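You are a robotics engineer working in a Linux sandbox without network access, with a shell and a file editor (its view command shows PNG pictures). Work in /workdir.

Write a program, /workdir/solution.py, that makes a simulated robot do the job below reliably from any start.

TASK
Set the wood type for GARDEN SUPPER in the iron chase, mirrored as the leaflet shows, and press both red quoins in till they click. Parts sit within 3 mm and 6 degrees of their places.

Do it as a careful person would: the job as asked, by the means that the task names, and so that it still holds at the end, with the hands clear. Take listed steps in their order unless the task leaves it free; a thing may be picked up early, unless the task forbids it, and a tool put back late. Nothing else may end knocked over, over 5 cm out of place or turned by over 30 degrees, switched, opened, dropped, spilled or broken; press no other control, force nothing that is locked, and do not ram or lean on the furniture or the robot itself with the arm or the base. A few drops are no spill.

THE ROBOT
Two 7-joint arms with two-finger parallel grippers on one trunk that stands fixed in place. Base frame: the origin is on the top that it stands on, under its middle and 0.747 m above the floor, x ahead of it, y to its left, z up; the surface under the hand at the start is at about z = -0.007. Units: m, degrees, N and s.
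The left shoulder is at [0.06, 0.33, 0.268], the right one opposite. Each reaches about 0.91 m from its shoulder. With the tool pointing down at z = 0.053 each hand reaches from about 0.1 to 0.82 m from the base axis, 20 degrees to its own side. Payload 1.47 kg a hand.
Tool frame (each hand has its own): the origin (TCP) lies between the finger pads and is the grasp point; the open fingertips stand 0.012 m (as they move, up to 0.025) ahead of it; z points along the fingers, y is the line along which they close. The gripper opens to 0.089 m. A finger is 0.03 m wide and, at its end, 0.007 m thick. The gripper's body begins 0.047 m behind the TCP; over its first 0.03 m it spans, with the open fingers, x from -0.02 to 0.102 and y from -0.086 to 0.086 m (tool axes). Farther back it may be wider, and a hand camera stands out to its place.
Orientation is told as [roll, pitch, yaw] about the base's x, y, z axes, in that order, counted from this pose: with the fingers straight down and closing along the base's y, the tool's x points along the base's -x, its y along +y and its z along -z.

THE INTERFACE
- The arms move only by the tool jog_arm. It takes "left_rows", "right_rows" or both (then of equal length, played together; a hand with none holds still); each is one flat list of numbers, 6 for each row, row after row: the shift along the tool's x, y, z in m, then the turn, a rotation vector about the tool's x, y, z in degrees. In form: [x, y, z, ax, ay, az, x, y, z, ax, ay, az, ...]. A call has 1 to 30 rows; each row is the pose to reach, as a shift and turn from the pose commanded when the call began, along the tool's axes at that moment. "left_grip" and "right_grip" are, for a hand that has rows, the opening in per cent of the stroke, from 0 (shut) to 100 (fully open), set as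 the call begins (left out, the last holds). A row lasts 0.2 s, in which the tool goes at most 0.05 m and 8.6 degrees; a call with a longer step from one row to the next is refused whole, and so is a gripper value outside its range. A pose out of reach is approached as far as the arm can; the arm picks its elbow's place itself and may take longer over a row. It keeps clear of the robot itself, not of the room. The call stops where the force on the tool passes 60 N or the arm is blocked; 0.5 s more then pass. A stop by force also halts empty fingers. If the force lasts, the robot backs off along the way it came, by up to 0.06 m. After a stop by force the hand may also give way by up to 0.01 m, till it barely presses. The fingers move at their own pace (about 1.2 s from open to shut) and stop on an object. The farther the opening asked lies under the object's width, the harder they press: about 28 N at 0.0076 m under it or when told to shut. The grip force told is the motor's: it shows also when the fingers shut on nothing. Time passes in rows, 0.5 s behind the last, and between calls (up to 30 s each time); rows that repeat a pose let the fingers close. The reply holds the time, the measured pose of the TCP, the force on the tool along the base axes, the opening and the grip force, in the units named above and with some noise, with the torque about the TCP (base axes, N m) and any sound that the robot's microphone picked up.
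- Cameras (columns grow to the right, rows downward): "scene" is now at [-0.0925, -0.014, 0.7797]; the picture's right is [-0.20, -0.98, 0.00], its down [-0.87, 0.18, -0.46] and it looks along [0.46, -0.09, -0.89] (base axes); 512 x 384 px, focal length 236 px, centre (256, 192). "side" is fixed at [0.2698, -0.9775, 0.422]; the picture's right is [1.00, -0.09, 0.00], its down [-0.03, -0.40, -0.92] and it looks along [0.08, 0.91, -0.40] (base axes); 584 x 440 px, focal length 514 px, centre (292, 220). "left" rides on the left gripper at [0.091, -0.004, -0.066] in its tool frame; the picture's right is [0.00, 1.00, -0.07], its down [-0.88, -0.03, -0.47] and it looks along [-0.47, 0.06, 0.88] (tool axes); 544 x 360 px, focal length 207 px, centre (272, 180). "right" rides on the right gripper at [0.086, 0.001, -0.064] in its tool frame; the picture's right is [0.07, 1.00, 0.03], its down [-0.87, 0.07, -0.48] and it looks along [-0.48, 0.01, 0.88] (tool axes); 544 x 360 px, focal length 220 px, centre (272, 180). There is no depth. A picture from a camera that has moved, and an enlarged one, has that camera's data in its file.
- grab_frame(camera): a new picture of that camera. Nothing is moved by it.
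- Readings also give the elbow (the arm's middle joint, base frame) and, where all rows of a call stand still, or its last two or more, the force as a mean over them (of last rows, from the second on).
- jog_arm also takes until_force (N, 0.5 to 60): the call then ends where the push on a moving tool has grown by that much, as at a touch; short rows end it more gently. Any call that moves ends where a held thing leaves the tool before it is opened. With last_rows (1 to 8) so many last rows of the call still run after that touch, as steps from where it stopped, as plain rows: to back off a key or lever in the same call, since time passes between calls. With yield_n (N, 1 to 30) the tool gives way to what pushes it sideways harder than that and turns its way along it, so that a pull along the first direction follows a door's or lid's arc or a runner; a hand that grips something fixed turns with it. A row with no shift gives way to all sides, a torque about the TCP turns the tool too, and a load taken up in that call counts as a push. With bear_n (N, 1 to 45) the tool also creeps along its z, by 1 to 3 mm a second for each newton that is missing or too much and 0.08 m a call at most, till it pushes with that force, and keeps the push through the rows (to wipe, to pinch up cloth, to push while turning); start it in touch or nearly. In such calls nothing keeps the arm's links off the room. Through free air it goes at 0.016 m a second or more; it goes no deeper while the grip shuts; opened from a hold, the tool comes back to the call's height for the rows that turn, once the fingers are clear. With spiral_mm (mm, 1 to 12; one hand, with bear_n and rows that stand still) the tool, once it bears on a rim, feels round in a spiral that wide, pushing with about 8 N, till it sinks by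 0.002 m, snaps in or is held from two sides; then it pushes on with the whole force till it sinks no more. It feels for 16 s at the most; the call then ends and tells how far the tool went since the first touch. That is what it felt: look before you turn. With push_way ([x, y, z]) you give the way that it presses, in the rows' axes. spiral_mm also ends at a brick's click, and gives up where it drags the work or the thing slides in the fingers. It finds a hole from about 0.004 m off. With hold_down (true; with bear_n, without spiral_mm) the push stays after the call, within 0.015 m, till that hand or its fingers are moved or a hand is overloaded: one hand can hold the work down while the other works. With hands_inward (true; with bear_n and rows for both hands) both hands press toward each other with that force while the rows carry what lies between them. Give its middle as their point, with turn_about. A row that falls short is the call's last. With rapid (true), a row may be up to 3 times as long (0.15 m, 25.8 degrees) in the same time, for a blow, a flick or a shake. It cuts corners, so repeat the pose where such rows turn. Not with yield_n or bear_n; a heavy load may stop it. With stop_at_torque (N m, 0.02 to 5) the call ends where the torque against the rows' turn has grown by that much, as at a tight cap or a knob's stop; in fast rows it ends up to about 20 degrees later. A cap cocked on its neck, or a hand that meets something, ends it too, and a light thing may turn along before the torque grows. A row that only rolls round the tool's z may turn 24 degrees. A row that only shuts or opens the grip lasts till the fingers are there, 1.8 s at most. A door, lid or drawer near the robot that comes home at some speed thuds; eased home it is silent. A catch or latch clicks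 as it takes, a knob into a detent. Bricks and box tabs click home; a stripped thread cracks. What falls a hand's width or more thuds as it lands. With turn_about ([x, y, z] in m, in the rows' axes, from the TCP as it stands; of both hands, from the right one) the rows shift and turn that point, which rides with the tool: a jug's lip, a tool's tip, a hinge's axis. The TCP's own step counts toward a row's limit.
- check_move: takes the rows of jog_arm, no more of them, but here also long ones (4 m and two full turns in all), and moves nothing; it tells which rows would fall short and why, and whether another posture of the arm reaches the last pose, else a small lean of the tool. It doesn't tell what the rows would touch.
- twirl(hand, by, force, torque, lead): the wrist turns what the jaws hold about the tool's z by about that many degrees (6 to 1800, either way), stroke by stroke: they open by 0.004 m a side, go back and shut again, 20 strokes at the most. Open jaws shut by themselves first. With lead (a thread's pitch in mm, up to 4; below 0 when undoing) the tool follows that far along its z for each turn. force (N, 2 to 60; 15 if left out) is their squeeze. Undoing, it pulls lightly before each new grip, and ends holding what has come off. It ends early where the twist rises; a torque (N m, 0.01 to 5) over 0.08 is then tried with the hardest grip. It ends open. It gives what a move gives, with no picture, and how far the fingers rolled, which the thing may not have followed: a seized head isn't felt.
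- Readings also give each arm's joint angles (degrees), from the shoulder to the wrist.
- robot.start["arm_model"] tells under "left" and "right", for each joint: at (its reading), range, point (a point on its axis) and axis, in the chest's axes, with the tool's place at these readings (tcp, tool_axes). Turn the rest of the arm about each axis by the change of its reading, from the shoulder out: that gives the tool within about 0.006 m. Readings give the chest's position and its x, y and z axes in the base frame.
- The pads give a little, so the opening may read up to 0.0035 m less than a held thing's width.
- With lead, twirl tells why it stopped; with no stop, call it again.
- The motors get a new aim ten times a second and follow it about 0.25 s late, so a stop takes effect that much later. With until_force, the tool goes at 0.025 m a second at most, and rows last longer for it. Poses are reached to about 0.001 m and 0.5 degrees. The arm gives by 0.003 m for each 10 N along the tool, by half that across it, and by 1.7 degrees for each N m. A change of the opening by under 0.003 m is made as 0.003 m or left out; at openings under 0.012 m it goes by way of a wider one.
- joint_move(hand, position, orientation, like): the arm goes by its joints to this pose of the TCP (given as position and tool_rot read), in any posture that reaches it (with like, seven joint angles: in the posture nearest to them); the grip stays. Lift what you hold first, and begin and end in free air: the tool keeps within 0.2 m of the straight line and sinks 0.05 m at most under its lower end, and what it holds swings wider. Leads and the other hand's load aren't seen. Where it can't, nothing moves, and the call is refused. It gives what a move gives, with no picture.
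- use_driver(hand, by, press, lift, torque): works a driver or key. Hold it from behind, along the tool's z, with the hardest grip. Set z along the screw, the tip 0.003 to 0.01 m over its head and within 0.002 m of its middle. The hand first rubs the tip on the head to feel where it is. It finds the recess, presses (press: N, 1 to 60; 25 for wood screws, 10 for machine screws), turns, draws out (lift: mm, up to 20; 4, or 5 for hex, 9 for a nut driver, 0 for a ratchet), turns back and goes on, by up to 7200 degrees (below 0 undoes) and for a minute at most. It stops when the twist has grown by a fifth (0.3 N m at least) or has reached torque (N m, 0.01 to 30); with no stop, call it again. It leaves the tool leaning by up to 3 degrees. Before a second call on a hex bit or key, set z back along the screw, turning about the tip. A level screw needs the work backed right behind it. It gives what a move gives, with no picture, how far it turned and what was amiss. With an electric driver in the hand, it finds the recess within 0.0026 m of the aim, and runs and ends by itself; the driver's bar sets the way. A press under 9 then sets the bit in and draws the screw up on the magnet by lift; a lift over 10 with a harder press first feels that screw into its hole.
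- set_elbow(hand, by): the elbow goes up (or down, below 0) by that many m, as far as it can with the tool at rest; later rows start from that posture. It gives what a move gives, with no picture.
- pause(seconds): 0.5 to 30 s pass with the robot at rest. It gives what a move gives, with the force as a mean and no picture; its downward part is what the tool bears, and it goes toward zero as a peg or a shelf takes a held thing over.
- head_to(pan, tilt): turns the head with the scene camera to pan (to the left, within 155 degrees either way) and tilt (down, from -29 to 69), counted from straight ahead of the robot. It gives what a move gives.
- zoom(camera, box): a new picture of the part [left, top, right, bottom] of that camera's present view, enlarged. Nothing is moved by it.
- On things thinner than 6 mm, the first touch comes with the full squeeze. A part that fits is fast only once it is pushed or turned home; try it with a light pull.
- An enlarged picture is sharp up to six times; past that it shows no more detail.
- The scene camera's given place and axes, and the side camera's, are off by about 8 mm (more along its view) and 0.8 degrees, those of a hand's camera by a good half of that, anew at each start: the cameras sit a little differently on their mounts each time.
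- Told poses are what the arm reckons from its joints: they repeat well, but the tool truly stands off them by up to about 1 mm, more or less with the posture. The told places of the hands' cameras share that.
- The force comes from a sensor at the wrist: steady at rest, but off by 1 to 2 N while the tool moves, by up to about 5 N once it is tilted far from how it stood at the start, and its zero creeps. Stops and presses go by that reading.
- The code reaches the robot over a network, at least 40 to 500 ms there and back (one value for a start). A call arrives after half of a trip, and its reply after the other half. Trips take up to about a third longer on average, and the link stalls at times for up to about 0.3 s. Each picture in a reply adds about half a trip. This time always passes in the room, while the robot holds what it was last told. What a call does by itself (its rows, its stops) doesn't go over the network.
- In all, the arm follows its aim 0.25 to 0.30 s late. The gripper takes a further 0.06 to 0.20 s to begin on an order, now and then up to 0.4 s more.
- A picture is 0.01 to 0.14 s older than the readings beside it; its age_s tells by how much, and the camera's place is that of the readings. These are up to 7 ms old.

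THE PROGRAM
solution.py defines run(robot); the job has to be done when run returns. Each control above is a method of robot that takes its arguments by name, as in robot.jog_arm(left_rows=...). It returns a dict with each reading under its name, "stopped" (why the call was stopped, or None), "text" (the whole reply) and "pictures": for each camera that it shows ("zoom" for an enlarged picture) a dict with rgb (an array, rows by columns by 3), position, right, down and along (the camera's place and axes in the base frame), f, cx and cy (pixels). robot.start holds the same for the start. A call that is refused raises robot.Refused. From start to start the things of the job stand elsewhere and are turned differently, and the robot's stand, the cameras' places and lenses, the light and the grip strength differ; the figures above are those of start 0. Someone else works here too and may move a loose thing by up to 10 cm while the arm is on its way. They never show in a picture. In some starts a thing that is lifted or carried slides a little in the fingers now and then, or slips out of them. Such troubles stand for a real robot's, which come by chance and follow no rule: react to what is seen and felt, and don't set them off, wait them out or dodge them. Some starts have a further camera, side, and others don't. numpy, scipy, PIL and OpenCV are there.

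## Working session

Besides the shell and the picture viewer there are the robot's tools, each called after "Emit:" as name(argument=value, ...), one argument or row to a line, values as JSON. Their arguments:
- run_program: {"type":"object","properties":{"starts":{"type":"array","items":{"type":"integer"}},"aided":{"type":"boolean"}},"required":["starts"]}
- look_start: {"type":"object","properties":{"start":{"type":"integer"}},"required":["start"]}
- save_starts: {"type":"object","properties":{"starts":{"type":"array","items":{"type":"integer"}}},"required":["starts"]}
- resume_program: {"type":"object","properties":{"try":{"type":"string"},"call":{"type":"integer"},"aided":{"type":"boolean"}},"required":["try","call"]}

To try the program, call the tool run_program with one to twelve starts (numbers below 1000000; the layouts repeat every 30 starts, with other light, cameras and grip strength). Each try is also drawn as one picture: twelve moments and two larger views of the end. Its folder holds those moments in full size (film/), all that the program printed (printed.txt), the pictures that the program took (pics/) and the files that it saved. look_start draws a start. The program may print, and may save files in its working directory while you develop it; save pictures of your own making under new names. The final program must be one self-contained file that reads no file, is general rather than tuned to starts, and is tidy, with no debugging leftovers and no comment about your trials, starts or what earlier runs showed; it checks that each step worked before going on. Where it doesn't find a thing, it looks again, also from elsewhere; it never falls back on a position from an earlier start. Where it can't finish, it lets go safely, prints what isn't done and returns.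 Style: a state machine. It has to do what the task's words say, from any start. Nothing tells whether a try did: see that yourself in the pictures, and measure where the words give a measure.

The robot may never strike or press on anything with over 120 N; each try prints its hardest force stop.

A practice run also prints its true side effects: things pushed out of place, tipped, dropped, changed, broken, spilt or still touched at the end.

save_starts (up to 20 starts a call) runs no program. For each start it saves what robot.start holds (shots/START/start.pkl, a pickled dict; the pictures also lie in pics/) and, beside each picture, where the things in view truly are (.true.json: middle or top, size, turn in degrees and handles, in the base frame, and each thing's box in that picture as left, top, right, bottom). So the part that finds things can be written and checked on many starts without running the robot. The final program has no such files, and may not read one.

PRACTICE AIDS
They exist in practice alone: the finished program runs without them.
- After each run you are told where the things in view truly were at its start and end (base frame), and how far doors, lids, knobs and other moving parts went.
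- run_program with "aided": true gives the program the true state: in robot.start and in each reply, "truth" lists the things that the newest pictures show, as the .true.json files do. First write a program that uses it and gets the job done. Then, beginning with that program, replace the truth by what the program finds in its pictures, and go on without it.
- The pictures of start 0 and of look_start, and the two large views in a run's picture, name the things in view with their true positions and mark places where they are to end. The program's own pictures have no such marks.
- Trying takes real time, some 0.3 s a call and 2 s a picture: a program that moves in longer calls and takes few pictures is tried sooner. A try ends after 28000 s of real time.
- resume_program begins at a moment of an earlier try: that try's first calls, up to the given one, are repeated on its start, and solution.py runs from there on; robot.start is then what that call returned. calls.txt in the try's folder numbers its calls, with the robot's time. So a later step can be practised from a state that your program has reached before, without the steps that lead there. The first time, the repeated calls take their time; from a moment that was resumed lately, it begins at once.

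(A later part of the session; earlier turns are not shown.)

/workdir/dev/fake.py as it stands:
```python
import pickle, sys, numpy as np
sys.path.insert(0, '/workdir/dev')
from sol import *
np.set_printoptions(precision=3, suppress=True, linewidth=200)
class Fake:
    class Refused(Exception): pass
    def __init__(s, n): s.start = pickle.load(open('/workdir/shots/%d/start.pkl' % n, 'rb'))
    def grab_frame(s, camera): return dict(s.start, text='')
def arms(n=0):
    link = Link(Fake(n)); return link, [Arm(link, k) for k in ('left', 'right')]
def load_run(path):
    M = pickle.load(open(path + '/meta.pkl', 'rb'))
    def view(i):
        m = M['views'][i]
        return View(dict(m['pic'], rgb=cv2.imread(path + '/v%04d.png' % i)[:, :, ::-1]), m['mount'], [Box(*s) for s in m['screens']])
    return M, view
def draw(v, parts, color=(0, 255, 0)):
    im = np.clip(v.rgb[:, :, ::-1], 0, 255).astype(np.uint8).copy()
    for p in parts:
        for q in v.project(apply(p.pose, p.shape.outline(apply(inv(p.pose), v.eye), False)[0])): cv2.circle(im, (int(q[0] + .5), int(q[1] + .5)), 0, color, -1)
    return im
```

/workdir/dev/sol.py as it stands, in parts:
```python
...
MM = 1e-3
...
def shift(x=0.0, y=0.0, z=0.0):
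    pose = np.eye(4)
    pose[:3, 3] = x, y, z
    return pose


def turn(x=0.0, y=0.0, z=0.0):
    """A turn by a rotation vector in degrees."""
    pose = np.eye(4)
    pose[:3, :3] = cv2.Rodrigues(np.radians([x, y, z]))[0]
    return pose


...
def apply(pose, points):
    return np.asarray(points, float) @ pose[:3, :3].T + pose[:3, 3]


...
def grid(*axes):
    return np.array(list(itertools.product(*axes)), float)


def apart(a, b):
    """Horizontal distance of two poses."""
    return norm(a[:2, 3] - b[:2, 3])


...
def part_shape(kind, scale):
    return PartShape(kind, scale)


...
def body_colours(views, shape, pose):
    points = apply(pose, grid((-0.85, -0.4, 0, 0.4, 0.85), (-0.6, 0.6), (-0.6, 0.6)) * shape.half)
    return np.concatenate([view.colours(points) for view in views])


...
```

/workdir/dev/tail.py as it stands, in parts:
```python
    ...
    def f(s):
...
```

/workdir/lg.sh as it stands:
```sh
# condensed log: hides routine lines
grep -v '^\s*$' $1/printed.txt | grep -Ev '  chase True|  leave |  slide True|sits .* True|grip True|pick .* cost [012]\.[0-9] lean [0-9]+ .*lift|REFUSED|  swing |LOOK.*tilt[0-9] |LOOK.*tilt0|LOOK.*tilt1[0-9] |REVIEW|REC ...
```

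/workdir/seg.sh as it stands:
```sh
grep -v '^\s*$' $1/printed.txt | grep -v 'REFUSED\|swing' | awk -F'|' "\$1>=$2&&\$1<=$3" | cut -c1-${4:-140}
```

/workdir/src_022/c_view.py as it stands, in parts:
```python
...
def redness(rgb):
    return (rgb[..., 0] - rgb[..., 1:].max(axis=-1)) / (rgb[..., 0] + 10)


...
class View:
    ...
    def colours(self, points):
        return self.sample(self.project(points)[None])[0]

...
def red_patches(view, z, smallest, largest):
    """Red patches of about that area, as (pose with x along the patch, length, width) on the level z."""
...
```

Emit:
run_program(
  starts=[33,34,37,38,39,40,41,42,47,48,49,50],
  aided=true,
)

```text
start 33: the program ran to its end; ended at 953 s after 518 calls; force stops 0; side effects: none; picture: runs/024_start33/film.png
truly, at the start (base frame, m): iron chase middle [0.297, 0.003, 0.007], turned -87.0 degrees; letter g block middle [0.362, 0.391, 0.015], turned -176.0 degrees; letter a block middle [0.233, 0.279, 0.015], turned 119.0 degrees; letter r block middle [0.428, 0.292, 0.015], turned 53.0 degrees; letter d block middle [0.365, 0.319, 0.015], turned 175.0 degrees; letter e block middle [0.179, -0.075, 0.009], turned -99.0 degrees; letter n block middle [0.168, 0.055, 0.009], turned -164.0 degrees; spacing strip middle [0.355, -0.234, 0.01], turned -126.0 degrees; leaf block middle [0.484, -0.197, 0.015], turned 103.0 degrees; daisy block middle [0.469, 0.023, 0.009], turned 97.0 degrees; leaf block middle [0.326, 0.122, 0.009], turned 165.0 degrees; spacing strip middle [0.237, -0.152, 0.01], turned -43.0 degrees; letter s block middle [0.362, 0.255, 0.015], turned -132.0 degrees; letter u block middle [0.115, 0.053, 0.009], turned -161.0 degrees; letter p block middle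 [0.216, -0.219, 0.015], turned 91.0 degrees; letter p block middle [0.433, 0.106, 0.009], turned 76.0 degrees
truly, at the end (base frame, m): iron chase middle [0.297, 0.004, 0.007], turned -86.0 degrees; letter g block middle [0.354, -0.047, 0.017], turned -86.0 degrees; letter a block middle [0.352, -0.024, 0.017], turned -86.0 degrees; letter r block middle [0.351, -0.001, 0.017], turned -86.0 degrees; letter d block middle [0.349, 0.021, 0.017], turned -86.0 degrees; letter e block middle [0.269, 0.038, 0.017], turned -87.0 degrees; letter n block middle [0.347, 0.063, 0.017], turned -86.0 degrees; spacing strip middle [0.329, 0.007, 0.012], turned 94.0 degrees; leaf block middle [0.311, 0.046, 0.017], turned 94.0 degrees; daisy block middle [0.313, 0.006, 0.017], turned 94.0 degrees; leaf block middle [0.316, -0.035, 0.017], turned -86.0 degrees; spacing strip middle [0.237, -0.152, 0.01], turned -43.0 degrees; letter s block middle [0.362, 0.255, 0.015], turned -132.0 degrees; letter u block middle [0.128, 0.05, 0.012], turned -132.0 degrees; letter p block middle [0.27, 0.017, 0.017], turned -87.0 degrees; letter p block middle [0.272, -0.006, 0.017], turned -87.0 degrees

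start 34: the program ran to its end; ended at 1550 s after 796 calls; force stops 0; side effects: none; picture: runs/024_start34/film.png
truly, at the start (base frame, m): iron chase middle [0.31, -0.004, 0.0], turned -88.0 degrees; letter g block middle [0.306, 0.237, 0.007], turned -59.0 degrees; letter a block middle [0.135, -0.064, 0.002], turned -12.0 degrees; letter r block middle [0.175, 0.344, 0.007], turned 59.0 degrees; letter d block middle [0.337, 0.118, 0.002], turned 96.0 degrees; letter e block middle [0.245, -0.304, 0.007], turned 128.0 degrees; letter n block middle [0.224, 0.147, 0.002], turned 144.0 degrees; spacing strip middle [0.297, -0.245, 0.002], turned -55.0 degrees; leaf block middle [0.292, 0.437, 0.007], turned -83.0 degrees; daisy block middle [0.475, -0.024, 0.002], turned -168.0 degrees; leaf block middle [0.392, 0.407, 0.007], turned 61.0 degrees; spacing strip middle [0.386, -0.331, 0.002], turned -94.0 degrees; letter s block middle [0.357, 0.257, 0.007], turned 139.0 degrees; letter u block middle [0.068, 0.202, 0.002], turned -107.0 degrees; letter p block middle [0.343, 0.349, 0.007], turned -91.0 degrees; letter p block middle [0.197, 0.402, 0.007], turned -11.0 degrees
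truly, at the end (base frame, m): iron chase middle [0.312, -0.004, 0.0], turned -88.0 degrees; letter g block middle [0.369, -0.06, 0.011], turned -88.0 degrees; letter a block middle [0.369, -0.035, 0.011], turned -88.0 degrees; letter r block middle [0.288, 0.054, 0.011], turned -88.0 degrees; letter d block middle [0.367, 0.012, 0.011], turned -88.0 degrees; letter e block middle [0.366, 0.034, 0.011], turned -88.0 degrees; letter n block middle [0.366, 0.056, 0.011], turned -88.0 degrees; spacing strip middle [0.346, -0.003, 0.005], turned 92.0 degrees; leaf block middle [0.327, 0.039, 0.011], turned 92.0 degrees; daisy block middle [0.329, -0.003, 0.011], turned -88.0 degrees; leaf block middle [0.33, -0.045, 0.011], turned -88.0 degrees; spacing strip middle [0.312, -0.005, 0.005], turned 92.0 degrees; letter s block middle [0.292, -0.065, 0.011], turned -88.0 degrees; letter u block middle [0.291, -0.039, 0.011], turned -88.0 degrees; letter p block middle [0.29, -0.014, 0.011], turned -88.0 degrees; letter p block middle [0.289, 0.011, 0.011], turned -88.0 degrees

start 37: the program ran to its end; ended at 1425 s after 834 calls; force stops 0; side effects: none; picture: runs/024_start37/film.png
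truly, at the start (base frame, m): iron chase middle [0.342, -0.039, 0.001], turned -77.0 degrees; letter g block middle [0.414, -0.258, 0.01], turned -105.0 degrees; letter a block middle [0.441, 0.225, 0.01], turned -103.0 degrees; letter r block middle [0.459, 0.016, 0.003], turned -19.0 degrees; letter d block middle [0.055, 0.173, 0.003], turned 54.0 degrees; letter e block middle [0.392, 0.245, 0.01], turned 95.0 degrees; letter n block middle [0.117, 0.04, 0.003], turned -132.0 degrees; spacing strip middle [0.364, -0.317, 0.004], turned 172.0 degrees; leaf block middle [0.119, -0.023, 0.003], turned -89.0 degrees; daisy block middle [0.461, -0.303, 0.01], turned 129.0 degrees; leaf block middle [0.494, -0.062, 0.003], turned -47.0 degrees; spacing strip middle [0.338, -0.494, 0.001], turned -136.0 degrees; letter s block middle [0.39, 0.16, 0.01], turned 117.0 degrees; letter u block middle [0.402, -0.193, 0.003], turned 92.0 degrees; letter p block middle [0.154, -0.121, 0.003], turned 169.0 degrees; letter p block middle [0.32, 0.118, 0.01], turned -116.0 degrees
truly, at the end (base frame, m): iron chase middle [0.342, -0.039, 0.001], turned -77.0 degrees; letter g block middle [0.41, -0.083, 0.013], turned -77.0 degrees; letter a block middle [0.405, -0.059, 0.013], turned -77.0 degrees; letter r block middle [0.308, 0.014, 0.013], turned -77.0 degrees; letter d block middle [0.394, -0.012, 0.013], turned -77.0 degrees; letter e block middle [0.389, 0.009, 0.013], turned -77.0 degrees; letter n block middle [0.384, 0.031, 0.013], turned -77.0 degrees; spacing strip middle [0.299, -0.048, 0.007], turned -77.0 degrees; leaf block middle [0.368, -0.074, 0.013], turned -77.0 degrees; daisy block middle [0.358, -0.031, 0.013], turned -77.0 degrees; leaf block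 middle [0.494, -0.062, 0.003], turned -47.0 degrees; spacing strip middle [0.376, -0.031, 0.007], turned 103.0 degrees; letter s block middle [0.334, -0.103, 0.013], turned -77.0 degrees; letter u block middle [0.329, -0.079, 0.013], turned -77.0 degrees; letter p block middle [0.317, -0.03, 0.013], turned -77.0 degrees; letter p block middle [0.323, -0.054, 0.013], turned -77.0 degrees

start 38: the program ran to its end; ended at 1100 s after 657 calls; force stops 0; side effects: none; picture: runs/024_start38/film.png
truly, at the start (base frame, m): iron chase middle [0.34, -0.009, 0.0], turned -97.0 degrees; letter g block middle [0.209, 0.048, 0.003], turned 176.0 degrees; letter a block middle [0.539, -0.291, 0.008], turned -116.0 degrees; letter r block middle [0.121, 0.032, 0.003], turned 56.0 degrees; letter d block middle [0.388, 0.118, 0.003], turned -47.0 degrees; letter e block middle [0.251, -0.416, 0.008], turned -5.0 degrees; letter n block middle [0.467, 0.351, 0.008], turned -64.0 degrees; spacing strip middle [0.395, -0.251, 0.002], turned 91.0 degrees; leaf block middle [0.447, 0.122, 0.007], turned 116.0 degrees; daisy block middle [0.405, 0.292, 0.008], turned 78.0 degrees; leaf block middle [0.335, -0.29, 0.008], turned 156.0 degrees; spacing strip middle [0.458, -0.291, 0.002], turned -71.0 degrees; letter s block middle [0.436, 0.235, 0.008], turned 19.0 degrees; letter u block middle [0.324, 0.387, 0.008], turned 27.0 degrees; letter p block middle [0.209, -0.296, 0.006], turned -94.0 degrees; letter p block middle [0.528, 0.089, 0.003], turned 49.0 degrees
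truly, at the end (base frame, m): iron chase middle [0.34, -0.009, 0.0], turned -97.0 degrees; letter g block middle [0.392, -0.076, 0.012], turned -97.0 degrees; letter a block middle [0.395, -0.05, 0.012], turned -97.0 degrees; letter r block middle [0.398, -0.025, 0.012], turned -97.0 degrees; letter d block middle [0.401, 0.0, 0.012], turned -97.0 degrees; letter e block middle [0.322, 0.034, 0.012], turned -97.0 degrees; letter n block middle [0.406, 0.046, 0.012], turned -97.0 degrees; spacing strip middle [0.34, -0.01, 0.006], turned -97.0 degrees; leaf block middle [0.363, 0.035, 0.012], turned -97.0 degrees; daisy block middle [0.358, -0.01, 0.012], turned 83.0 degrees; leaf block middle [0.353, -0.055, 0.012], turned 83.0 degrees; spacing strip middle [0.294, -0.004, 0.006], turned 83.0 degrees; letter s block middle [0.31, -0.068, 0.012], turned -97.0 degrees; letter u block middle [0.313, -0.042, 0.012], turned -97.0 degrees; letter p block middle [0.316, -0.015, 0.012], turned -97.0 degrees; letter p block middle [0.319, 0.011, 0.012], turned -97.0 degrees

start 39: the program ran to its end; ended at 1218 s after 671 calls; force stops 0; side effects: none; picture: runs/024_start39/film.png
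truly, at the start (base frame, m): iron chase middle [0.315, -0.071, 0.002], turned -95.0 degrees; letter g block middle [0.123, 0.058, 0.004], turned 8.0 degrees; letter a block middle [0.491, 0.121, 0.01], turned -106.0 degrees; letter r block middle [0.534, 0.281, 0.01], turned 120.0 degrees; letter d block middle [0.295, -0.251, 0.01], turned -61.0 degrees; letter e block middle [0.156, -0.496, 0.004], turned -153.0 degrees; letter n block middle [0.128, -0.125, 0.004], turned 45.0 degrees; spacing strip middle [0.337, -0.345, 0.004], turned -91.0 degrees; leaf block middle [0.25, 0.126, 0.01], turned 161.0 degrees; daisy block middle [0.179, -0.447, 0.01], turned -166.0 degrees; leaf block middle [0.339, 0.062, 0.007], turned 104.0 degrees; spacing strip middle [0.401, -0.438, 0.004], turned -158.0 degrees; letter s block middle [0.438, 0.149, 0.01], turned -179.0 degrees; letter u block middle [0.551, 0.175, 0.01], turned -108.0 degrees; letter p block middle [0.358, -0.2, 0.004], turned 136.0 degrees; letter p block middle [0.095, 0.145, 0.004], turned -9.0 degrees
truly, at the end (base frame, m): iron chase middle [0.315, -0.071, 0.002], turned -95.0 degrees; letter g block middle [0.367, -0.135, 0.013], turned -95.0 degrees; letter a block middle [0.369, -0.109, 0.013], turned -95.0 degrees; letter r block middle [0.372, -0.085, 0.013], turned -95.0 degrees; letter d block middle [0.374, -0.061, 0.013], turned -95.0 degrees; letter e block middle [0.297, -0.03, 0.013], turned -95.0 degrees; letter n block middle [0.378, -0.016, 0.013], turned -95.0 degrees; spacing strip middle [0.315, -0.071, 0.007], turned 85.0 degrees; leaf block middle [0.337, -0.028, 0.013], turned -95.0 degrees; daisy block middle [0.333, -0.072, 0.013], turned -95.0 degrees; leaf block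 middle [0.329, -0.115, 0.013], turned 85.0 degrees; spacing strip middle [0.35, -0.074, 0.007], turned 85.0 degrees; letter s block middle [0.287, -0.13, 0.013], turned -95.0 degrees; letter u block middle [0.29, -0.103, 0.013], turned -95.0 degrees; letter p block middle [0.294, -0.053, 0.013], turned -95.0 degrees; letter p block middle [0.292, -0.078, 0.013], turned -95.0 degrees

start 40: the program ran to its end; ended at 995 s after 485 calls; force stops 0; side effects: none; picture: runs/024_start40/film.png
truly, at the start (base frame, m): iron chase middle [0.304, 0.088, 0.002], turned -95.0 degrees; letter g block middle [0.155, 0.023, 0.004], turned -103.0 degrees; letter a block middle [0.477, -0.011, 0.004], turned -98.0 degrees; letter r block middle [0.174, 0.199, 0.004], turned -81.0 degrees; letter d block middle [0.228, 0.265, 0.01], turned 38.0 degrees; letter e block middle [0.17, -0.044, 0.004], turned 152.0 degrees; letter n block middle [-0.008, 0.143, 0.004], turned -100.0 degrees; spacing strip middle [0.337, -0.156, 0.004], turned -50.0 degrees; leaf block middle [0.489, 0.126, 0.004], turned 97.0 degrees; daisy block middle [0.44, 0.056, 0.004], turned -123.0 degrees; leaf block middle [0.253, 0.452, 0.01], turned 33.0 degrees; spacing strip middle [0.454, -0.249, 0.004], turned -84.0 degrees; letter s block middle [0.339, 0.381, 0.01], turned 122.0 degrees; letter u block middle [0.193, 0.402, 0.01], turned 20.0 degrees; letter p block middle [0.276, -0.352, 0.004], turned -154.0 degrees; letter p block middle [0.352, 0.335, 0.01], turned 7.0 degrees
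truly, at the end (base frame, m): iron chase middle [0.304, 0.088, 0.002], turned -95.0 degrees; letter g block middle [0.357, 0.023, 0.014], turned -95.0 degrees; letter a block middle [0.36, 0.048, 0.014], turned -95.0 degrees; letter r block middle [0.362, 0.073, 0.014], turned -95.0 degrees; letter d block middle [0.364, 0.097, 0.014], turned -95.0 degrees; letter e block middle [0.17, -0.044, 0.004], turned 152.0 degrees; letter n block middle [0.369, 0.143, 0.014], turned -95.0 degrees; spacing strip middle [0.337, -0.156, 0.004], turned -50.0 degrees; leaf block middle [0.413, 0.242, 0.01], turned 130.0 degrees; daisy block middle [0.439, 0.386, 0.01], turned 62.0 degrees; leaf block middle [0.253, 0.452, 0.01], turned 33.0 degrees; spacing strip middle [0.454, -0.249, 0.004], turned -84.0 degrees; letter s block middle [0.339, 0.381, 0.01], turned 122.0 degrees; letter u block middle [0.193, 0.402, 0.01], turned 20.0 degrees; letter p block middle [0.276, -0.352, 0.004], turned -154.0 degrees; letter p block middle [0.352, 0.335, 0.01], turned 7.0 degrees

start 41: the program ran to its end; ended at 1470 s after 670 calls; force stops 0; side effects: none; picture: runs/024_start41/film.png
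truly, at the start (base frame, m): iron chase middle [0.266, -0.018, 0.002], turned -97.0 degrees; letter g block middle [0.195, 0.368, 0.01], turned 115.0 degrees; letter a block middle [0.098, -0.121, 0.004], turned -144.0 degrees; letter r block middle [0.287, 0.345, 0.01], turned 99.0 degrees; letter d block middle [0.408, 0.074, 0.004], turned 68.0 degrees; letter e block middle [0.399, -0.285, 0.01], turned -102.0 degrees; letter n block middle [0.278, 0.171, 0.01], turned -64.0 degrees; spacing strip middle [0.34, -0.273, 0.004], turned -92.0 degrees; leaf block middle [0.451, 0.231, 0.004], turned -84.0 degrees; daisy block middle [0.296, 0.277, 0.01], turned -27.0 degrees; leaf block middle [0.339, 0.158, 0.01], turned 132.0 degrees; spacing strip middle [0.432, -0.054, -0.002], turned 37.0 degrees; letter s block middle [0.371, 0.204, 0.01], turned 169.0 degrees; letter u block middle [0.152, 0.109, 0.007], turned 176.0 degrees; letter p block middle [0.3, 0.222, 0.01], turned -36.0 degrees; letter p block middle [0.301, -0.222, 0.01], turned 90.0 degrees
truly, at the end (base frame, m): iron chase middle [0.266, -0.018, 0.002], turned -97.0 degrees; letter g block middle [0.318, -0.086, 0.014], turned -97.0 degrees; letter a block middle [0.321, -0.06, 0.014], turned -97.0 degrees; letter r block middle [0.25, 0.049, 0.014], turned -97.0 degrees; letter d block middle [0.327, -0.009, 0.014], turned -97.0 degrees; letter e block middle [0.247, 0.026, 0.014], turned -97.0 degrees; letter n block middle [0.333, 0.038, 0.014], turned -97.0 degrees; spacing strip middle [0.266, -0.017, 0.008], turned 83.0 degrees; leaf block middle [0.278, -0.065, 0.014], turned -97.0 degrees; daisy block middle [0.284, -0.019, 0.014], turned -97.0 degrees; leaf block middle [0.29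, 0.026, 0.014], turned 83.0 degrees; spacing strip middle [0.302, -0.022, 0.008], turned -97.0 degrees; letter s block middle [0.235, -0.078, 0.014], turned -97.0 degrees; letter u block middle [0.238, -0.051, 0.014], turned -97.0 degrees; letter p block middle [0.241, -0.024, 0.014], turned -97.0 degrees; letter p block middle [0.244, 0.002, 0.014], turned -97.0 degrees

start 42: the program ran to its end; ended at 1838 s after 898 calls; force stops 0; side effects: none; picture: runs/024_start42/film.png
truly, at the start (base frame, m): iron chase middle [0.321, 0.049, -0.001], turned -91.0 degrees; letter g block middle [0.315, 0.402, 0.007], turned 147.0 degrees; letter a block middle [0.16, -0.092, 0.001], turned -27.0 degrees; letter r block middle [0.179, 0.241, 0.001], turned 107.0 degrees; letter d block middle [0.156, 0.089, 0.001], turned -17.0 degrees; letter e block middle [0.187, -0.394, 0.001], turned 26.0 degrees; letter n block middle [0.454, 0.085, 0.001], turned -126.0 degrees; spacing strip middle [0.385, -0.209, 0.002], turned 89.0 degrees; leaf block middle [0.375, 0.202, 0.007], turned 170.0 degrees; daisy block middle [0.55, -0.278, 0.001], turned 138.0 degrees; leaf block middle [0.432, 0.234, 0.007], turned 167.0 degrees; spacing strip middle [0.431, -0.193, 0.002], turned 106.0 degrees; letter s block middle [0.39, 0.29, 0.007], turned -105.0 degrees; letter u block middle [0.458, 0.378, 0.007], turned -27.0 degrees; letter p block middle [0.192, -0.038, 0.001], turned -43.0 degrees; letter p block middle [0.379, 0.393, 0.007], turned -133.0 degrees
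truly, at the end (base frame, m): iron chase middle [0.323, 0.05, -0.001], turned -91.0 degrees; letter g block middle [0.375, -0.005, 0.01], turned -91.0 degrees; letter a block middle [0.375, 0.018, 0.01], turned -91.0 degrees; letter r block middle [0.375, 0.041, 0.01], turned -91.0 degrees; letter d block middle [0.376, 0.063, 0.01], turned -91.0 degrees; letter e block middle [0.302, 0.086, 0.01], turned -91.0 degrees; letter n block middle [0.377, 0.105, 0.01], turned -91.0 degrees; spacing strip middle [0.281, 0.051, 0.004], turned -91.0 degrees; leaf block middle [0.339, 0.091, 0.01], turned -91.0 degrees; daisy block middle [0.339, 0.051, 0.01], turned 89.0 degrees; leaf block middle [0.338, 0.01, 0.01], turned 89.0 degrees; spacing strip middle [0.322, 0.051, 0.004], turned -91.0 degrees; letter s block middle [0.301, -0.006, 0.01], turned -91.0 degrees; letter u block middle [0.301, 0.018, 0.01], turned -91.0 degrees; letter p block middle [0.302, 0.065, 0.01], turned -91.0 degrees; letter p block middle [0.301, 0.042, 0.01], turned -91.0 degrees

start 47: the program ran to its end; ended at 1225 s after 734 calls; force stops 0; side effects: none; picture: runs/024_start47/film.png
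truly, at the start (base frame, m): iron chase middle [0.286, 0.015, 0.002], turned -86.0 degrees; letter g block middle [0.425, 0.372, 0.01], turned 47.0 degrees; letter a block middle [0.419, -0.042, 0.004], turned -83.0 degrees; letter r block middle [0.117, 0.102, 0.004], turned 137.0 degrees; letter d block middle [0.472, 0.025, 0.004], turned -15.0 degrees; letter e block middle [0.199, -0.3, 0.01], turned -35.0 degrees; letter n block middle [0.298, 0.419, 0.01], turned 147.0 degrees; spacing strip middle [0.326, -0.231, 0.004], turned 84.0 degrees; leaf block middle [0.281, 0.138, 0.004], turned 1.0 degrees; daisy block middle [0.374, 0.283, 0.01], turned 111.0 degrees; leaf block middle [0.124, 0.181, 0.004], turned -46.0 degrees; spacing strip middle [0.386, -0.106, -0.002], turned 178.0 degrees; letter s block middle [0.339, 0.383, 0.01], turned -16.0 degrees; letter u block middle [0.465, 0.129, 0.004], turned 51.0 degrees; letter p block middle [0.184, -0.127, 0.01], turned 38.0 degrees; letter p block middle [0.522, 0.365, 0.008], turned -126.0 degrees
truly, at the end (base frame, m): iron chase middle [0.286, 0.015, 0.002], turned -86.0 degrees; letter g block middle [0.348, -0.04, 0.013], turned -86.0 degrees; letter a block middle [0.346, -0.015, 0.013], turned -86.0 degrees; letter r block middle [0.345, 0.01, 0.013], turned -86.0 degrees; letter d block middle [0.343, 0.034, 0.013], turned -86.0 degrees; letter e block middle [0.342, 0.056, 0.013], turned -86.0 degrees; letter n block middle [0.34, 0.079, 0.013], turned -86.0 degrees; spacing strip middle [0.286, 0.015, 0.008], turned -86.0 degrees; leaf block middle [0.301, 0.061, 0.013], turned 94.0 degrees; daisy block middle [0.304, 0.017, 0.013], turned -86.0 degrees; leaf block middle [0.307,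 -0.027, 0.013], turned 94.0 degrees; spacing strip middle [0.321, 0.018, 0.008], turned -86.0 degrees; letter s block middle [0.268, -0.048, 0.013], turned -86.0 degrees; letter u block middle [0.266, -0.022, 0.013], turned -86.0 degrees; letter p block middle [0.263, 0.03, 0.013], turned -86.0 degrees; letter p block middle [0.264, 0.004, 0.013], turned -86.0 degrees

start 48: the program ran to its end; ended at 245 s after 121 calls; force stops 0; side effects: none; picture: runs/024_start48/film.png
truly, at the start (base frame, m): iron chase middle [0.32, -0.078, 0.006], turned -100.0 degrees; letter g block middle [0.188, 0.076, 0.015], turned 50.0 degrees; letter a block middle [0.259, 0.277, 0.015], turned 4.0 degrees; letter r block middle [0.289, -0.307, 0.015], turned -70.0 degrees; letter d block middle [0.224, -0.477, 0.015], turned -104.0 degrees; letter e block middle [0.469, -0.181, 0.008], turned -36.0 degrees; letter n block middle [0.134, 0.226, 0.008], turned -154.0 degrees; spacing strip middle [0.361, -0.328, 0.009], turned 72.0 degrees; leaf block middle [0.435, 0.249, 0.015], turned -160.0 degrees; daisy block middle [0.382, 0.119, 0.015], turned 12.0 degrees; leaf block middle [0.427, -0.361, 0.015], turned 171.0 degrees; spacing strip middle [0.171, -0.375, 0.003], turned 90.0 degrees; letter s block middle [0.358, 0.189, 0.015], turned 21.0 degrees; letter u block middle [0.206, 0.262, 0.015], turned -142.0 degrees; letter p block middle [0.252, 0.108, 0.015], turned -110.0 degrees; letter p block middle [0.479, -0.064, 0.008], turned 148.0 degrees
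truly, at the end (base frame, m): iron chase middle [0.32, -0.078, 0.006], turned -100.0 degrees; letter g block middle [0.188, 0.076, 0.015], turned 50.0 degrees; letter a block middle [0.259, 0.277, 0.015], turned 4.0 degrees; letter r block middle [0.289, -0.307, 0.015], turned -70.0 degrees; letter d block middle [0.224, -0.477, 0.015], turned -104.0 degrees; letter e block middle [0.469, -0.181, 0.008], turned -36.0 degrees; letter n block middle [0.385, -0.028, 0.018], turned -100.0 degrees; spacing strip middle [0.361, -0.328, 0.009], turned 72.0 degrees; leaf block middle [0.435, 0.249, 0.015], turned -160.0 degrees; daisy block middle [0.382, 0.119, 0.015], turned 12.0 degrees; leaf block middle [0.427, -0.361, 0.015], turned 171.0 degrees; spacing strip middle [0.171, -0.375, 0.003], turned 90.0 degrees; letter s block middle [0.358, 0.189, 0.015], turned 21.0 degrees; letter u block middle [0.206, 0.262, 0.015], turned -142.0 degrees; letter p block middle [0.252, 0.108, 0.015], turned -110.0 degrees; letter p block middle [0.479, -0.064, 0.008], turned 148.0 degrees

start 49: the program ran to its end; ended at 1631 s after 803 calls; force stops 0; side effects: none; picture: runs/024_start49/film.png
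truly, at the start (base frame, m): iron chase middle [0.302, 0.013, 0.008], turned -88.0 degrees; letter g block middle [0.493, 0.088, 0.01], turned -86.0 degrees; letter a block middle [0.099, -0.051, 0.01], turned -19.0 degrees; letter r block middle [0.327, 0.391, 0.016], turned 151.0 degrees; letter d block middle [0.358, 0.212, 0.016], turned -43.0 degrees; letter e block middle [0.384, 0.251, 0.016], turned -94.0 degrees; letter n block middle [0.288, 0.203, 0.016], turned -61.0 degrees; spacing strip middle [0.311, -0.232, 0.01], turned -120.0 degrees; leaf block middle [0.424, 0.103, 0.01], turned -63.0 degrees; daisy block middle [0.229, -0.252, 0.016], turned 151.0 degrees; leaf block middle [0.054, 0.15, 0.01], turned 87.0 degrees; spacing strip middle [0.127, -0.222, 0.008], turned 172.0 degrees; letter s block middle [0.489, 0.361, 0.016], turned -94.0 degrees; letter u block middle [0.145, 0.061, 0.01], turned -100.0 degrees; letter p block middle [0.427, -0.36, 0.016], turned -34.0 degrees; letter p block middle [0.272, 0.387, 0.016], turned 152.0 degrees
truly, at the end (base frame, m): iron chase middle [0.302, 0.013, 0.008], turned -88.0 degrees; letter g block middle [0.363, -0.045, 0.019], turned -88.0 degrees; letter a block middle [0.362, -0.019, 0.019], turned -88.0 degrees; letter r block middle [0.277, 0.074, 0.019], turned -88.0 degrees; letter d block middle [0.36, 0.03, 0.019], turned -88.0 degrees; letter e block middle [0.359, 0.053, 0.019], turned -88.0 degrees; letter n block middle [0.358, 0.076, 0.019], turned -88.0 degrees; spacing strip middle [0.256, 0.011, 0.014], turned 92.0 degrees; leaf block middle [0.318, 0.059, 0.019], turned 92.0 degrees; daisy block middle [0.32, 0.014, 0.019], turned 92.0 degrees; leaf block middle [0.322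, -0.03, 0.019], turned 92.0 degrees; spacing strip middle [0.338, 0.014, 0.014], turned -88.0 degrees; letter s block middle [0.282, -0.05, 0.019], turned -88.0 degrees; letter u block middle [0.281, -0.024, 0.019], turned -88.0 degrees; letter p block middle [0.28, 0.003, 0.019], turned -88.0 degrees; letter p block middle [0.279, 0.028, 0.019], turned -88.0 degrees

start 50: the program ran to its end; ended at 1548 s after 745 calls; force stops 0; side effects: none; picture: runs/024_start50/film.png
truly, at the start (base frame, m): iron chase middle [0.322, -0.125, 0.006], turned -75.0 degrees; letter g block middle [0.41, 0.219, 0.014], turned -155.0 degrees; letter a block middle [0.464, -0.477, 0.014], turned 155.0 degrees; letter r block middle [0.149, -0.224, 0.008], turned 94.0 degrees; letter d block middle [0.194, 0.214, 0.014], turned 39.0 degrees; letter e block middle [0.099, -0.448, 0.008], turned -18.0 degrees; letter n block middle [0.358, -0.266, 0.008], turned 108.0 degrees; spacing strip middle [0.379, -0.381, 0.008], turned -127.0 degrees; leaf block middle [0.462, -0.076, 0.008], turned 73.0 degrees; daisy block middle [0.367, 0.099, 0.014], turned -161.0 degrees; leaf block middle [0.189, 0.147, 0.014], turned -88.0 degrees; spacing strip middle [0.535, -0.418, 0.008], turned -103.0 degrees; letter s block middle [0.347, -0.517, 0.014], turned -22.0 degrees; letter u block middle [0.362, 0.176, 0.014], turned -146.0 degrees; letter p block middle [0.462, -0.379, 0.014], turned -129.0 degrees; letter p block middle [0.319, 0.215, 0.014], turned -69.0 degrees
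truly, at the end (base frame, m): iron chase middle [0.322, -0.124, 0.006], turned -75.0 degrees; letter g block middle [0.393, -0.167, 0.017], turned -75.0 degrees; letter a block middle [0.387, -0.143, 0.017], turned -75.0 degrees; letter r block middle [0.38, -0.119, 0.017], turned -75.0 degrees; letter d block middle [0.374, -0.095, 0.017], turned -75.0 degrees; letter e block middle [0.291, -0.092, 0.017], turned -75.0 degrees; letter n block middle [0.363, -0.052, 0.017], turned -75.0 degrees; spacing strip middle [0.356, -0.115, 0.011], turned 105.0 degrees; leaf block middle [0.328, -0.077, 0.017], turned 105.0 degrees; daisy block middle [0.339, -0.119, 0.017], turned 105.0 degrees; leaf block middle [0.35, -0.162, 0.017], turned 105.0 degrees; spacing strip middle [0.322, -0.124, 0.011], turned 105.0 degrees; letter s block middle [0.316, -0.19, 0.017], turned -75.0 degrees; letter u block middle [0.309, -0.164, 0.017], turned -75.0 degrees; letter p block middle [0.296, -0.115, 0.017], turned -75.0 degrees; letter p block middle [0.303, -0.139, 0.017], turned -75.0 degrees
```

```bash
cd /workdir && for d in runs/024_*; do echo "${d#runs/024_} $(grep -E '^(Stopped|Done|Not done|Traceback|[A-Za-z]*Error)' $d/printed.txt | cut -c1-70 | tr '\n' ' ') slips $(grep -c RECOVER $d/printed.txt) nogo $(grep -c NOGO $d/printed.txt)"; done; for s in 33 40 48; do echo == $s; sh lg.sh runs/024_start$s 150 | sed 's/  */ /g' | tail -9 | head -7; done
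```

```text
start33  slips 2 nogo 2
start34 Done: the type is set and both quoins have clicked.  slips 1 nogo 1
start37 Not done: leaf (row 3, place 1) is not in its place; daisy (row 3, pla  slips 0 nogo 0
start38 Done: the type is set and both quoins have clicked.  slips 0 nogo 1
start39 Done: the type is set and both quoins have clicked.  slips 0 nogo 1
start40  slips 0 nogo 0
start41 Stopped: no part found for quoin (row 7, place 1) Not done: quoin (row 7, place 1) is not in its place; quoin (row 7, pl  slips 0 nogo 0
start42 Done: the type is set and both quoins have clicked.  slips 0 nogo 0
start47 Done: the type is set and both quoins have clicked.  slips 0 nogo 0
start48  slips 0 nogo 0
start49 Stopped: no part found for quoin (row 7, place 1) Not done: quoin (row 7, place 1) is not in its place; quoin (row 7, pl  slips 0 nogo 3
start50 Done: the type is set and both quoins have clicked.  slips 0 nogo 0
== 33
 return self.sample(self.project(points)[None])[0]
 ~~~~~~~~~~~^^^^^^^^^^^^^^^^^^^^^^^^^^^^
 File "solution.py", line 425, in sample
 return cv2.remap(self.rgb, pixels.astype(np.float32), None, cv2.INTER_LINEAR,
 ~~~~~~~~~^^^^^^^^^^^^^^^^^^^^^^^^^^^^^^^^^^^^^^^^^^^^^^^^^^^^^^^^^^^^^
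 borderMode=cv2.BORDER_REPLICATE)
 ^^^^^^^^^^^^^^^^^^^^^^^^^^^^^^^^
== 40
 return self.sample(self.project(points)[None])[0]
 ~~~~~~~~~~~^^^^^^^^^^^^^^^^^^^^^^^^^^^^
 File "solution.py", line 425, in sample
 return cv2.remap(self.rgb, pixels.astype(np.float32), None, cv2.INTER_LINEAR,
 ~~~~~~~~~^^^^^^^^^^^^^^^^^^^^^^^^^^^^^^^^^^^^^^^^^^^^^^^^^^^^^^^^^^^^^
 borderMode=cv2.BORDER_REPLICATE)
 ^^^^^^^^^^^^^^^^^^^^^^^^^^^^^^^^
== 48
 return self.sample(self.project(points)[None])[0]
 ~~~~~~~~~~~^^^^^^^^^^^^^^^^^^^^^^^^^^^^
 File "solution.py", line 425, in sample
 return cv2.remap(self.rgb, pixels.astype(np.float32), None, cv2.INTER_LINEAR,
 ~~~~~~~~~^^^^^^^^^^^^^^^^^^^^^^^^^^^^^^^^^^^^^^^^^^^^^^^^^^^^^^^^^^^^^
 borderMode=cv2.BORDER_REPLICATE)
 ^^^^^^^^^^^^^^^^^^^^^^^^^^^^^^^^
```

```bash
cd /workdir && grep -h 'cv2.error' runs/024_start33/printed.txt | cut -c1-200; for s in 33 40 48; do echo == $s; grep '^[0-9]*|' runs/024_start$s/printed.txt | grep -E 'LOOK|around|tumbled|pick|RECOVER' | tail -4 | sed 's/  */ /g' | cut -c1-130; done; echo == 37; sh lg.sh runs/024_start37 130 | sed 's/  */ /g' | grep -v 'pick.*lift' | tail -28 | head -26;  for s in 41 49; do echo == $s; grep -o 'quoin [0-9.]* [([][^])]*[])]' runs/024_start$s/printed.txt | tr '\n' ';' | sed 's/  */ /g'; done
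```

```text
cv2.error: OpenCV(4.12.0) /io/opencv/modules/imgproc/src/imgwarp.cpp:1713: error: (-215:Assertion failed) dst.cols < SHRT_MAX && dst.rows < SHRT_MAX && src.cols < SHRT_MAX && src.rows < SHRT_MAX in fu
== 33
498|909 LOOK U (row 5, place 5) -> U 0.86 [115 53 8] yaw-161 tilt0 err[-0.3 -0.1 0.3] y-0 T0
503|923 pick left cost 0.9 lean 0 open 7.0 w 28.4/28.6 -> lift
506|928 RECOVER
510|933 around [174.2 5.8] []
== 40
434|888 pick left cost 0.8 lean 10 open 7.0 w 22.4/20.9 -> lift
459|931 LOOK daisy (row 3, place 2) -> daisy 0.81 [442 384 9] yaw62 tilt16 err[ 2.8 -1.5 0.3] y-0 T0
473|951 LOOK leaf (row 3, place 1) -> None
475|972 around [322.1 131.5] []
== 48
99|191 LOOK E (row 1, place 2) -> E 0.84 [489 7 8] yaw-10 tilt0
107|209 pick left cost 1.1 lean 0 open 7.0 w 88.5/31.1 -> inspect
111|218 LOOK E (row 1, place 2) -> None
113|222 around [488.9 7.1] []
== 37
108|208 pick left cost 1.4 lean 30 open 7.0 w 23.7/23.7 -> aside 1
297|538 sits daisy False 0.48 [-0. -3. 0.] [ 0. 0. -0.5]
302|542 sits daisy False 0.41 [-0.9 -2.2 -0.2] [ 2.3 -0.6 -0.5]
302|542 TAKEBACK daisy 3.2
311|563 pick right cost 1.5 lean 11 open 7.0 w 21.1/20.1 -> aside 1
336|604 lower True [ 3.6 -3.5 1.2] [ 3.2 -3.6 2.3] [0.2 0.3 0.7]
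342|613 sits daisy False 0.29 [-1.8 -1.6 0. ] [ 0. 0. -1.6]
347|617 sits daisy False 0.43 [-3.4 -1.4 -0.5] [-2.8 -0.7 -1.9]
347|617 TAKEBACK daisy 3.2
356|636 pick right cost 2.5 lean 0 open 2.5 w 19.8/20.1 -> aside 1
386|687 sits daisy False 0.82 [-5.3 -2.8 0. ] [0. 0. 0.6]
391|691 sits daisy False 0.88 [-5.5 -2.7 -0.3] [-0.2 0.4 0.6]
391|691 TAKEBACK daisy 3.2
400|710 pick right cost 2.7 lean 0 open 2.5 w 19.8/20.1 -> aside 1
430|756 sits daisy False 0.82 [-5.3 -3.3 0. ] [ 0. 0. -0.3]
435|761 sits daisy False 0.88 [-5.4 -3.1 -0.5] [-0.2 0.3 0.1]
435|761 TAKEBACK daisy 3.2
444|779 pick right cost 3.2 lean 15 open 2.5 w 19.8/20.1 -> aside 1
798|1388 sits leaf False 0.25 [-1.6 0.8 1.7] [-0.5 2.8 0.9]
803|1393 sits leaf False 0.29 [-2. 3.3 0.7] [1.8 0.5 0.1]
803|1393 sits daisy False 0.43 [-0.9 3.7 -1. ] [3.1 2.4 0.9]
808|1396 sits daisy False 0.40 [-0.1 1.4 -0.2] [-0.5 0.6 -0.1]
808|1396 sits leaf False 0.80 [-3.9 0.6 0.2] [ 0.4 -0.1 0.1]
813|1400 sits leaf False 0.84 [-3.9 0.8 -0.2] [ 0.1 -0.2 -0. ]
Not done: leaf 3.1 is not in its place; daisy (row 3, place 2) is not in its place; leaf (row 3, place 3) is not in its place
real 1594 cpu 161 set 17
== 41
== 49
```

```bash
cd /workdir && sh seg.sh runs/024_start37 252 303 135 | grep -v 'chase T\|push\|leave' | sed 's/  */ /g'; echo; sh seg.sh runs/024_start40 290 362 135 | grep -v 'chase T\|push\|leave' | sed 's/  */ /g' | tail -14; python3 - <<'E'
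import glob,cv2,numpy as np
def last(d,n): return [f for f in sorted(glob.glob(d+'/v*.png')) if int(f[-8:-4])<=n][-1]
F=[last('runs/024_start37',n) for n in (258,278,297,302)]+[last('runs/024_start41',41),last('runs/024_start49',41)]
print([f[-9:] for f in F])
I=[cv2.resize(cv2.imread(f),(360,250)) for f in F]
cv2.imwrite('/tmp/m.png',np.vstack([np.hstack(I[:3]),np.hstack(I[3:])]))
E
```

```text
255|462 LOOK leaf (row 3, place 1) -> leaf 0.81 [120 -23 2] yaw91 tilt0 err[ 0.9 -0. 0.4] y-0 T0
260|477 pick right cost 0.9 lean 0 open 7.0 w 19.8/20.1 -> lift
265|485 grip True score 0.66 45 [ 0.4 -0. -1.3] [0.4 0.1 0.1] tip 12.6 at 0 0 err[ 0. -0. 0.1] y-0 T0
268|493 slide True [-0.8 -3.4 0.8] [1. 0.3 0. ]
273|499 sits leaf True 0.80 [ 0.1 -3.6 0. ] [ 0. 0. -0.3]
277|504 LOOK daisy (row 3, place 2) -> daisy 0.84 [ 458 -305 8] yaw-52 tilt16 err[-2.8 -1.5 -0.7] y-1 T0
282|516 pick right cost 0.8 lean 16 open 7.0 w 22.7/20.1 -> lift
287|522 grip True score 0.60 45 [-0.2 1.4 -0.4] [ 0.3 8.2 -0.7] tip 11.3 at 3 8 err[ 2.6 0. -0.4] y2 T16
292|532 slide True [ 0.7 -3.8 3.7] [0.8 0.2 0.1]
297|538 sits daisy False 0.48 [-0. -3. 0.] [ 0. 0. -0.5]
302|542 sits daisy False 0.41 [-0.9 -2.2 -0.2] [ 2.3 -0.6 -0.5]
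302|542 TAKEBACK daisy (row 3, place 2)

310|636 LOOK daisy (row 3, place 2) -> daisy 0.82 [443 55 3] yaw56 tilt15 err[ 2.6 -0.8 0.5] y-1 T0
315|648 pick left cost 1.3 lean 15 open 7.0 w 23.2/20.9 -> lift
320|654 grip True score 0.61 45 [ 0. 0.7 -1.5] [ 0.8 0.4 -0.7] tip 12.3 at 2 1 err[3. 0. 1.2] y1 T15
322|660 lower True [ 3.5 -3.5 1.2] [ 3.4 -3.5 2.6] [-0.2 -0.2 0.7]
323|662 slide True [-1.1 -3.1 2.9] [ 0.9 -0.4 0.2]
328|670 sits daisy False 0.43 [-2.2 -2.1 0. ] [0. 0. 1.1]
333|675 sits daisy False 0.45 [-1.9 -1.4 1. ] [ 0.1 -0.7 -0.5]
333|675 TAKEBACK daisy (row 3, place 2)
337|680 LOOK daisy (row 3, place 2) -> daisy 0.81 [319 87 13] yaw84 tilt17 err[ 3.8 -0.6 0.1] y0 T0
342|699 pick left cost 1.3 lean 17 open 7.0 w 22.8/20.9 -> aside 1
343|700 PUT_ASIDE
355|719 LOOK daisy (row 3, place 2) -> daisy 0.84 [440 205 3] yaw-58 tilt0 err[1.2 0.5 0.1] y1 T0
359|728 LOOK daisy (row 3, place 2) -> None
361|740 around [234.8 57.7] []
['v0255.png', 'v0277.png', 'v0297.png', 'v0302.png', 'v0041.png', 'v0041.png']
```

View /tmp/m.png

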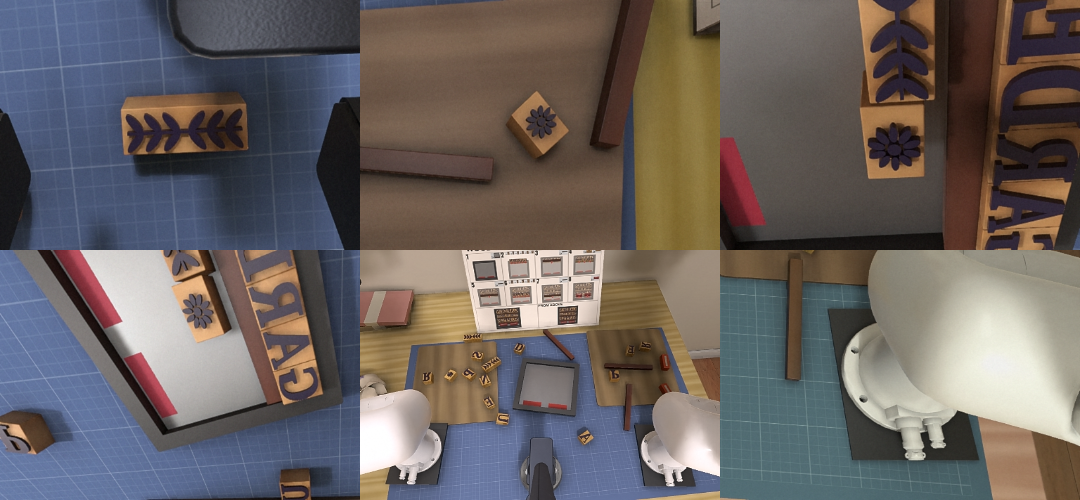

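```bash
cd /workdir && grep -n -A17 'def red_patches' src/c_view.py; cat > dev/qcol.py <<'E'
import sys,glob,re; sys.path.insert(0,'/workdir/dev')
from fake import *
# colours of the seats and of seen quoins / strips in each run
for d in sorted(glob.glob('/workdir/runs/024_*')+glob.glob('/workdir/runs/020_*')):
    M,view=load_run(d); txt=open(d+'/printed.txt').read(); s=d[-2:]
    def f(c): return '%.2f/%+.2f'%(np.percentile(redness(c),70),np.median(c[:,1]-c[:,2])/np.median(c[:,0]))
    v=view(sorted(M['views'])[8]); s+=' seat '+f(v.colours(apply(M['chase'],grid(np.linspace(20,50,5),(-61,-58),[0])*MM*M['scale'])))
    for k in('quoin','strip'):
        s+=' '+k
        for m in list(re.finditer(r'(\d+)\|\d+ LOOK .*-> %s (\S+) \[(.*?)\] yaw(\S+) tilt0'%k,txt))[:2]:
            s+=' '+f(body_colours([view(max(i for i in M['views'] if i<=int(m[1])))],part_shape(k,M['scale']),shift(*np.array(m[3].split(),float)*MM)@turn(z=float(m[4]))))
    print(s)
for n in (41,49):
    M,view=load_run('/workdir/runs/024_start%d'%n); out=[]
    for i in sorted(M['views']):
        if not(i<65 or i>max(M['views'])-70): continue
        v=view(i)
        for p,l,_ in red_patches(v,M['table']+.012,3e-4,32e-4):
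            if apart(p,M['chase'])>.1 and .04<l<.09:
                c=body_colours([v],part_shape('quoin',.7),p); out.append('%d(%.0f,%.0f) %.2f/%+.2f'%(i,*p[:2,3]*1e3,np.percentile(redness(c),70),np.median(c[:,1]-c[:,2])/np.median(c[:,0])))
    print(n,out[:8])
E
python3 dev/qcol.py
```

```text
226:def red_patches(view, z, smallest, largest):
227-    """Red patches of about that area, as (pose with x along the patch, length, width) on the level z."""
228-    red = cv2.GaussianBlur(redness(view.rgb), (0, 0), 1.0)
229-    patches = []
230-    for level in (0.65, 0.55, 0.45, 0.35, 0.25):
231-        for contour in cv2.findContours((red > level).astype(np.uint8), cv2.RETR_LIST, cv2.CHAIN_APPROX_NONE)[0]:
232-            if len(contour) < 16 or cv2.contourArea(contour, True) > 0:
233-                continue
234-            points = (view.on_level(contour[:, 0], z)[:, :2] / MM).astype(np.float32)
235-            middle, sides, angle = cv2.minAreaRect(points)
236-            area = cv2.contourArea(cv2.convexHull(points)) * MM ** 2
237-            pose = shift(middle[0] * MM, middle[1] * MM, z) @ turn(z=angle + 90 * (sides[1] > sides[0]))
238-            if smallest < area < largest and all(apart(pose, p[0]) > 2 * MM for p in patches):
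239-                patches.append((pose, max(sides) * MM, min(sides) * MM))
240-    return patches
241-
242-
243-# ---------------------------------------------------------------- finding the chase and the leaflet
13 seat 0.54/-0.08 quoin strip 0.29/+0.09 0.28/+0.09
15 seat 0.49/+0.16 quoin 0.58/+0.04 0.42/+0.05 strip 0.17/+0.20 0.22/+0.23
16 seat 0.60/+0.04 quoin 0.52/-0.02 0.59/-0.02 strip 0.28/+0.15 0.26/+0.17
t2 seat 0.05/+0.02 quoin 0.57/+0.05 0.51/+0.02 strip 0.28/+0.16 0.23/+0.11
27 seat 0.45/+0.12 quoin 0.54/-0.05 strip 0.28/+0.19 0.25/+0.16
t5 seat 0.58/+0.01 quoin 0.64/+0.03 0.65/+0.05 strip 0.32/+0.16 0.32/+0.15
33 seat 0.57/+0.02 quoin strip 0.26/+0.16 0.27/+0.17
34 seat 0.55/+0.13 quoin 0.52/+0.08 strip 0.32/+0.26 0.35/+0.27
37 seat 0.52/-0.08 quoin 0.55/+0.12 0.47/+0.09 strip 0.32/+0.07 0.33/+0.12
38 seat 0.51/-0.01 quoin 0.52/-0.02 0.57/-0.04 strip 0.30/+0.20 0.30/+0.22
39 seat 0.53/-0.01 quoin 0.53/+0.10 0.52/+0.10 strip 0.22/+0.17 0.18/+0.13
40 seat 0.56/+0.12 quoin strip 0.26/+0.19 0.29/+0.23
41 seat 0.56/+0.04 quoin strip 0.36/+0.11 0.34/+0.14
42 seat 0.58/-0.05 quoin 0.58/-0.07 0.51/-0.05 strip 0.25/+0.11 0.29/+0.14
47 seat 0.59/+0.03 quoin 0.47/-0.08 0.50/-0.09 strip 0.33/+0.06 0.29/+0.05
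48 seat 0.51/-0.05 quoin strip
49 seat 0.52/+0.14 quoin strip 0.31/+0.20 0.33/+0.24
50 seat 0.59/-0.03 quoin 0.56/-0.05 0.50/-0.05 strip 0.23/+0.15 0.24/+0.16
41 ['1(1052,-548) 0.26/+0.15', '1(647,-339) 0.40/+0.06', '1(643,-299) 0.40/+0.06', '1(500,97) 0.36/+0.08', '2(352,-382) 0.58/+0.27', '2(236,-366) 0.57/+0.26', '2(352,-389) 0.56/+0.20', '2(239,-372) 0.54/+0.20']
49 ['1(448,-2) 0.58/+0.07', '1(453,-8) 0.52/+0.09', '1(525,542) 0.36/+0.02', '1(1207,-197) 0.28/+0.14', '1(679,484) 0.26/+0.11', '1(689,-341) 0.41/+0.09', '1(542,-273) 0.25/+0.11', '1(414,379) 0.26/+0.20']
```

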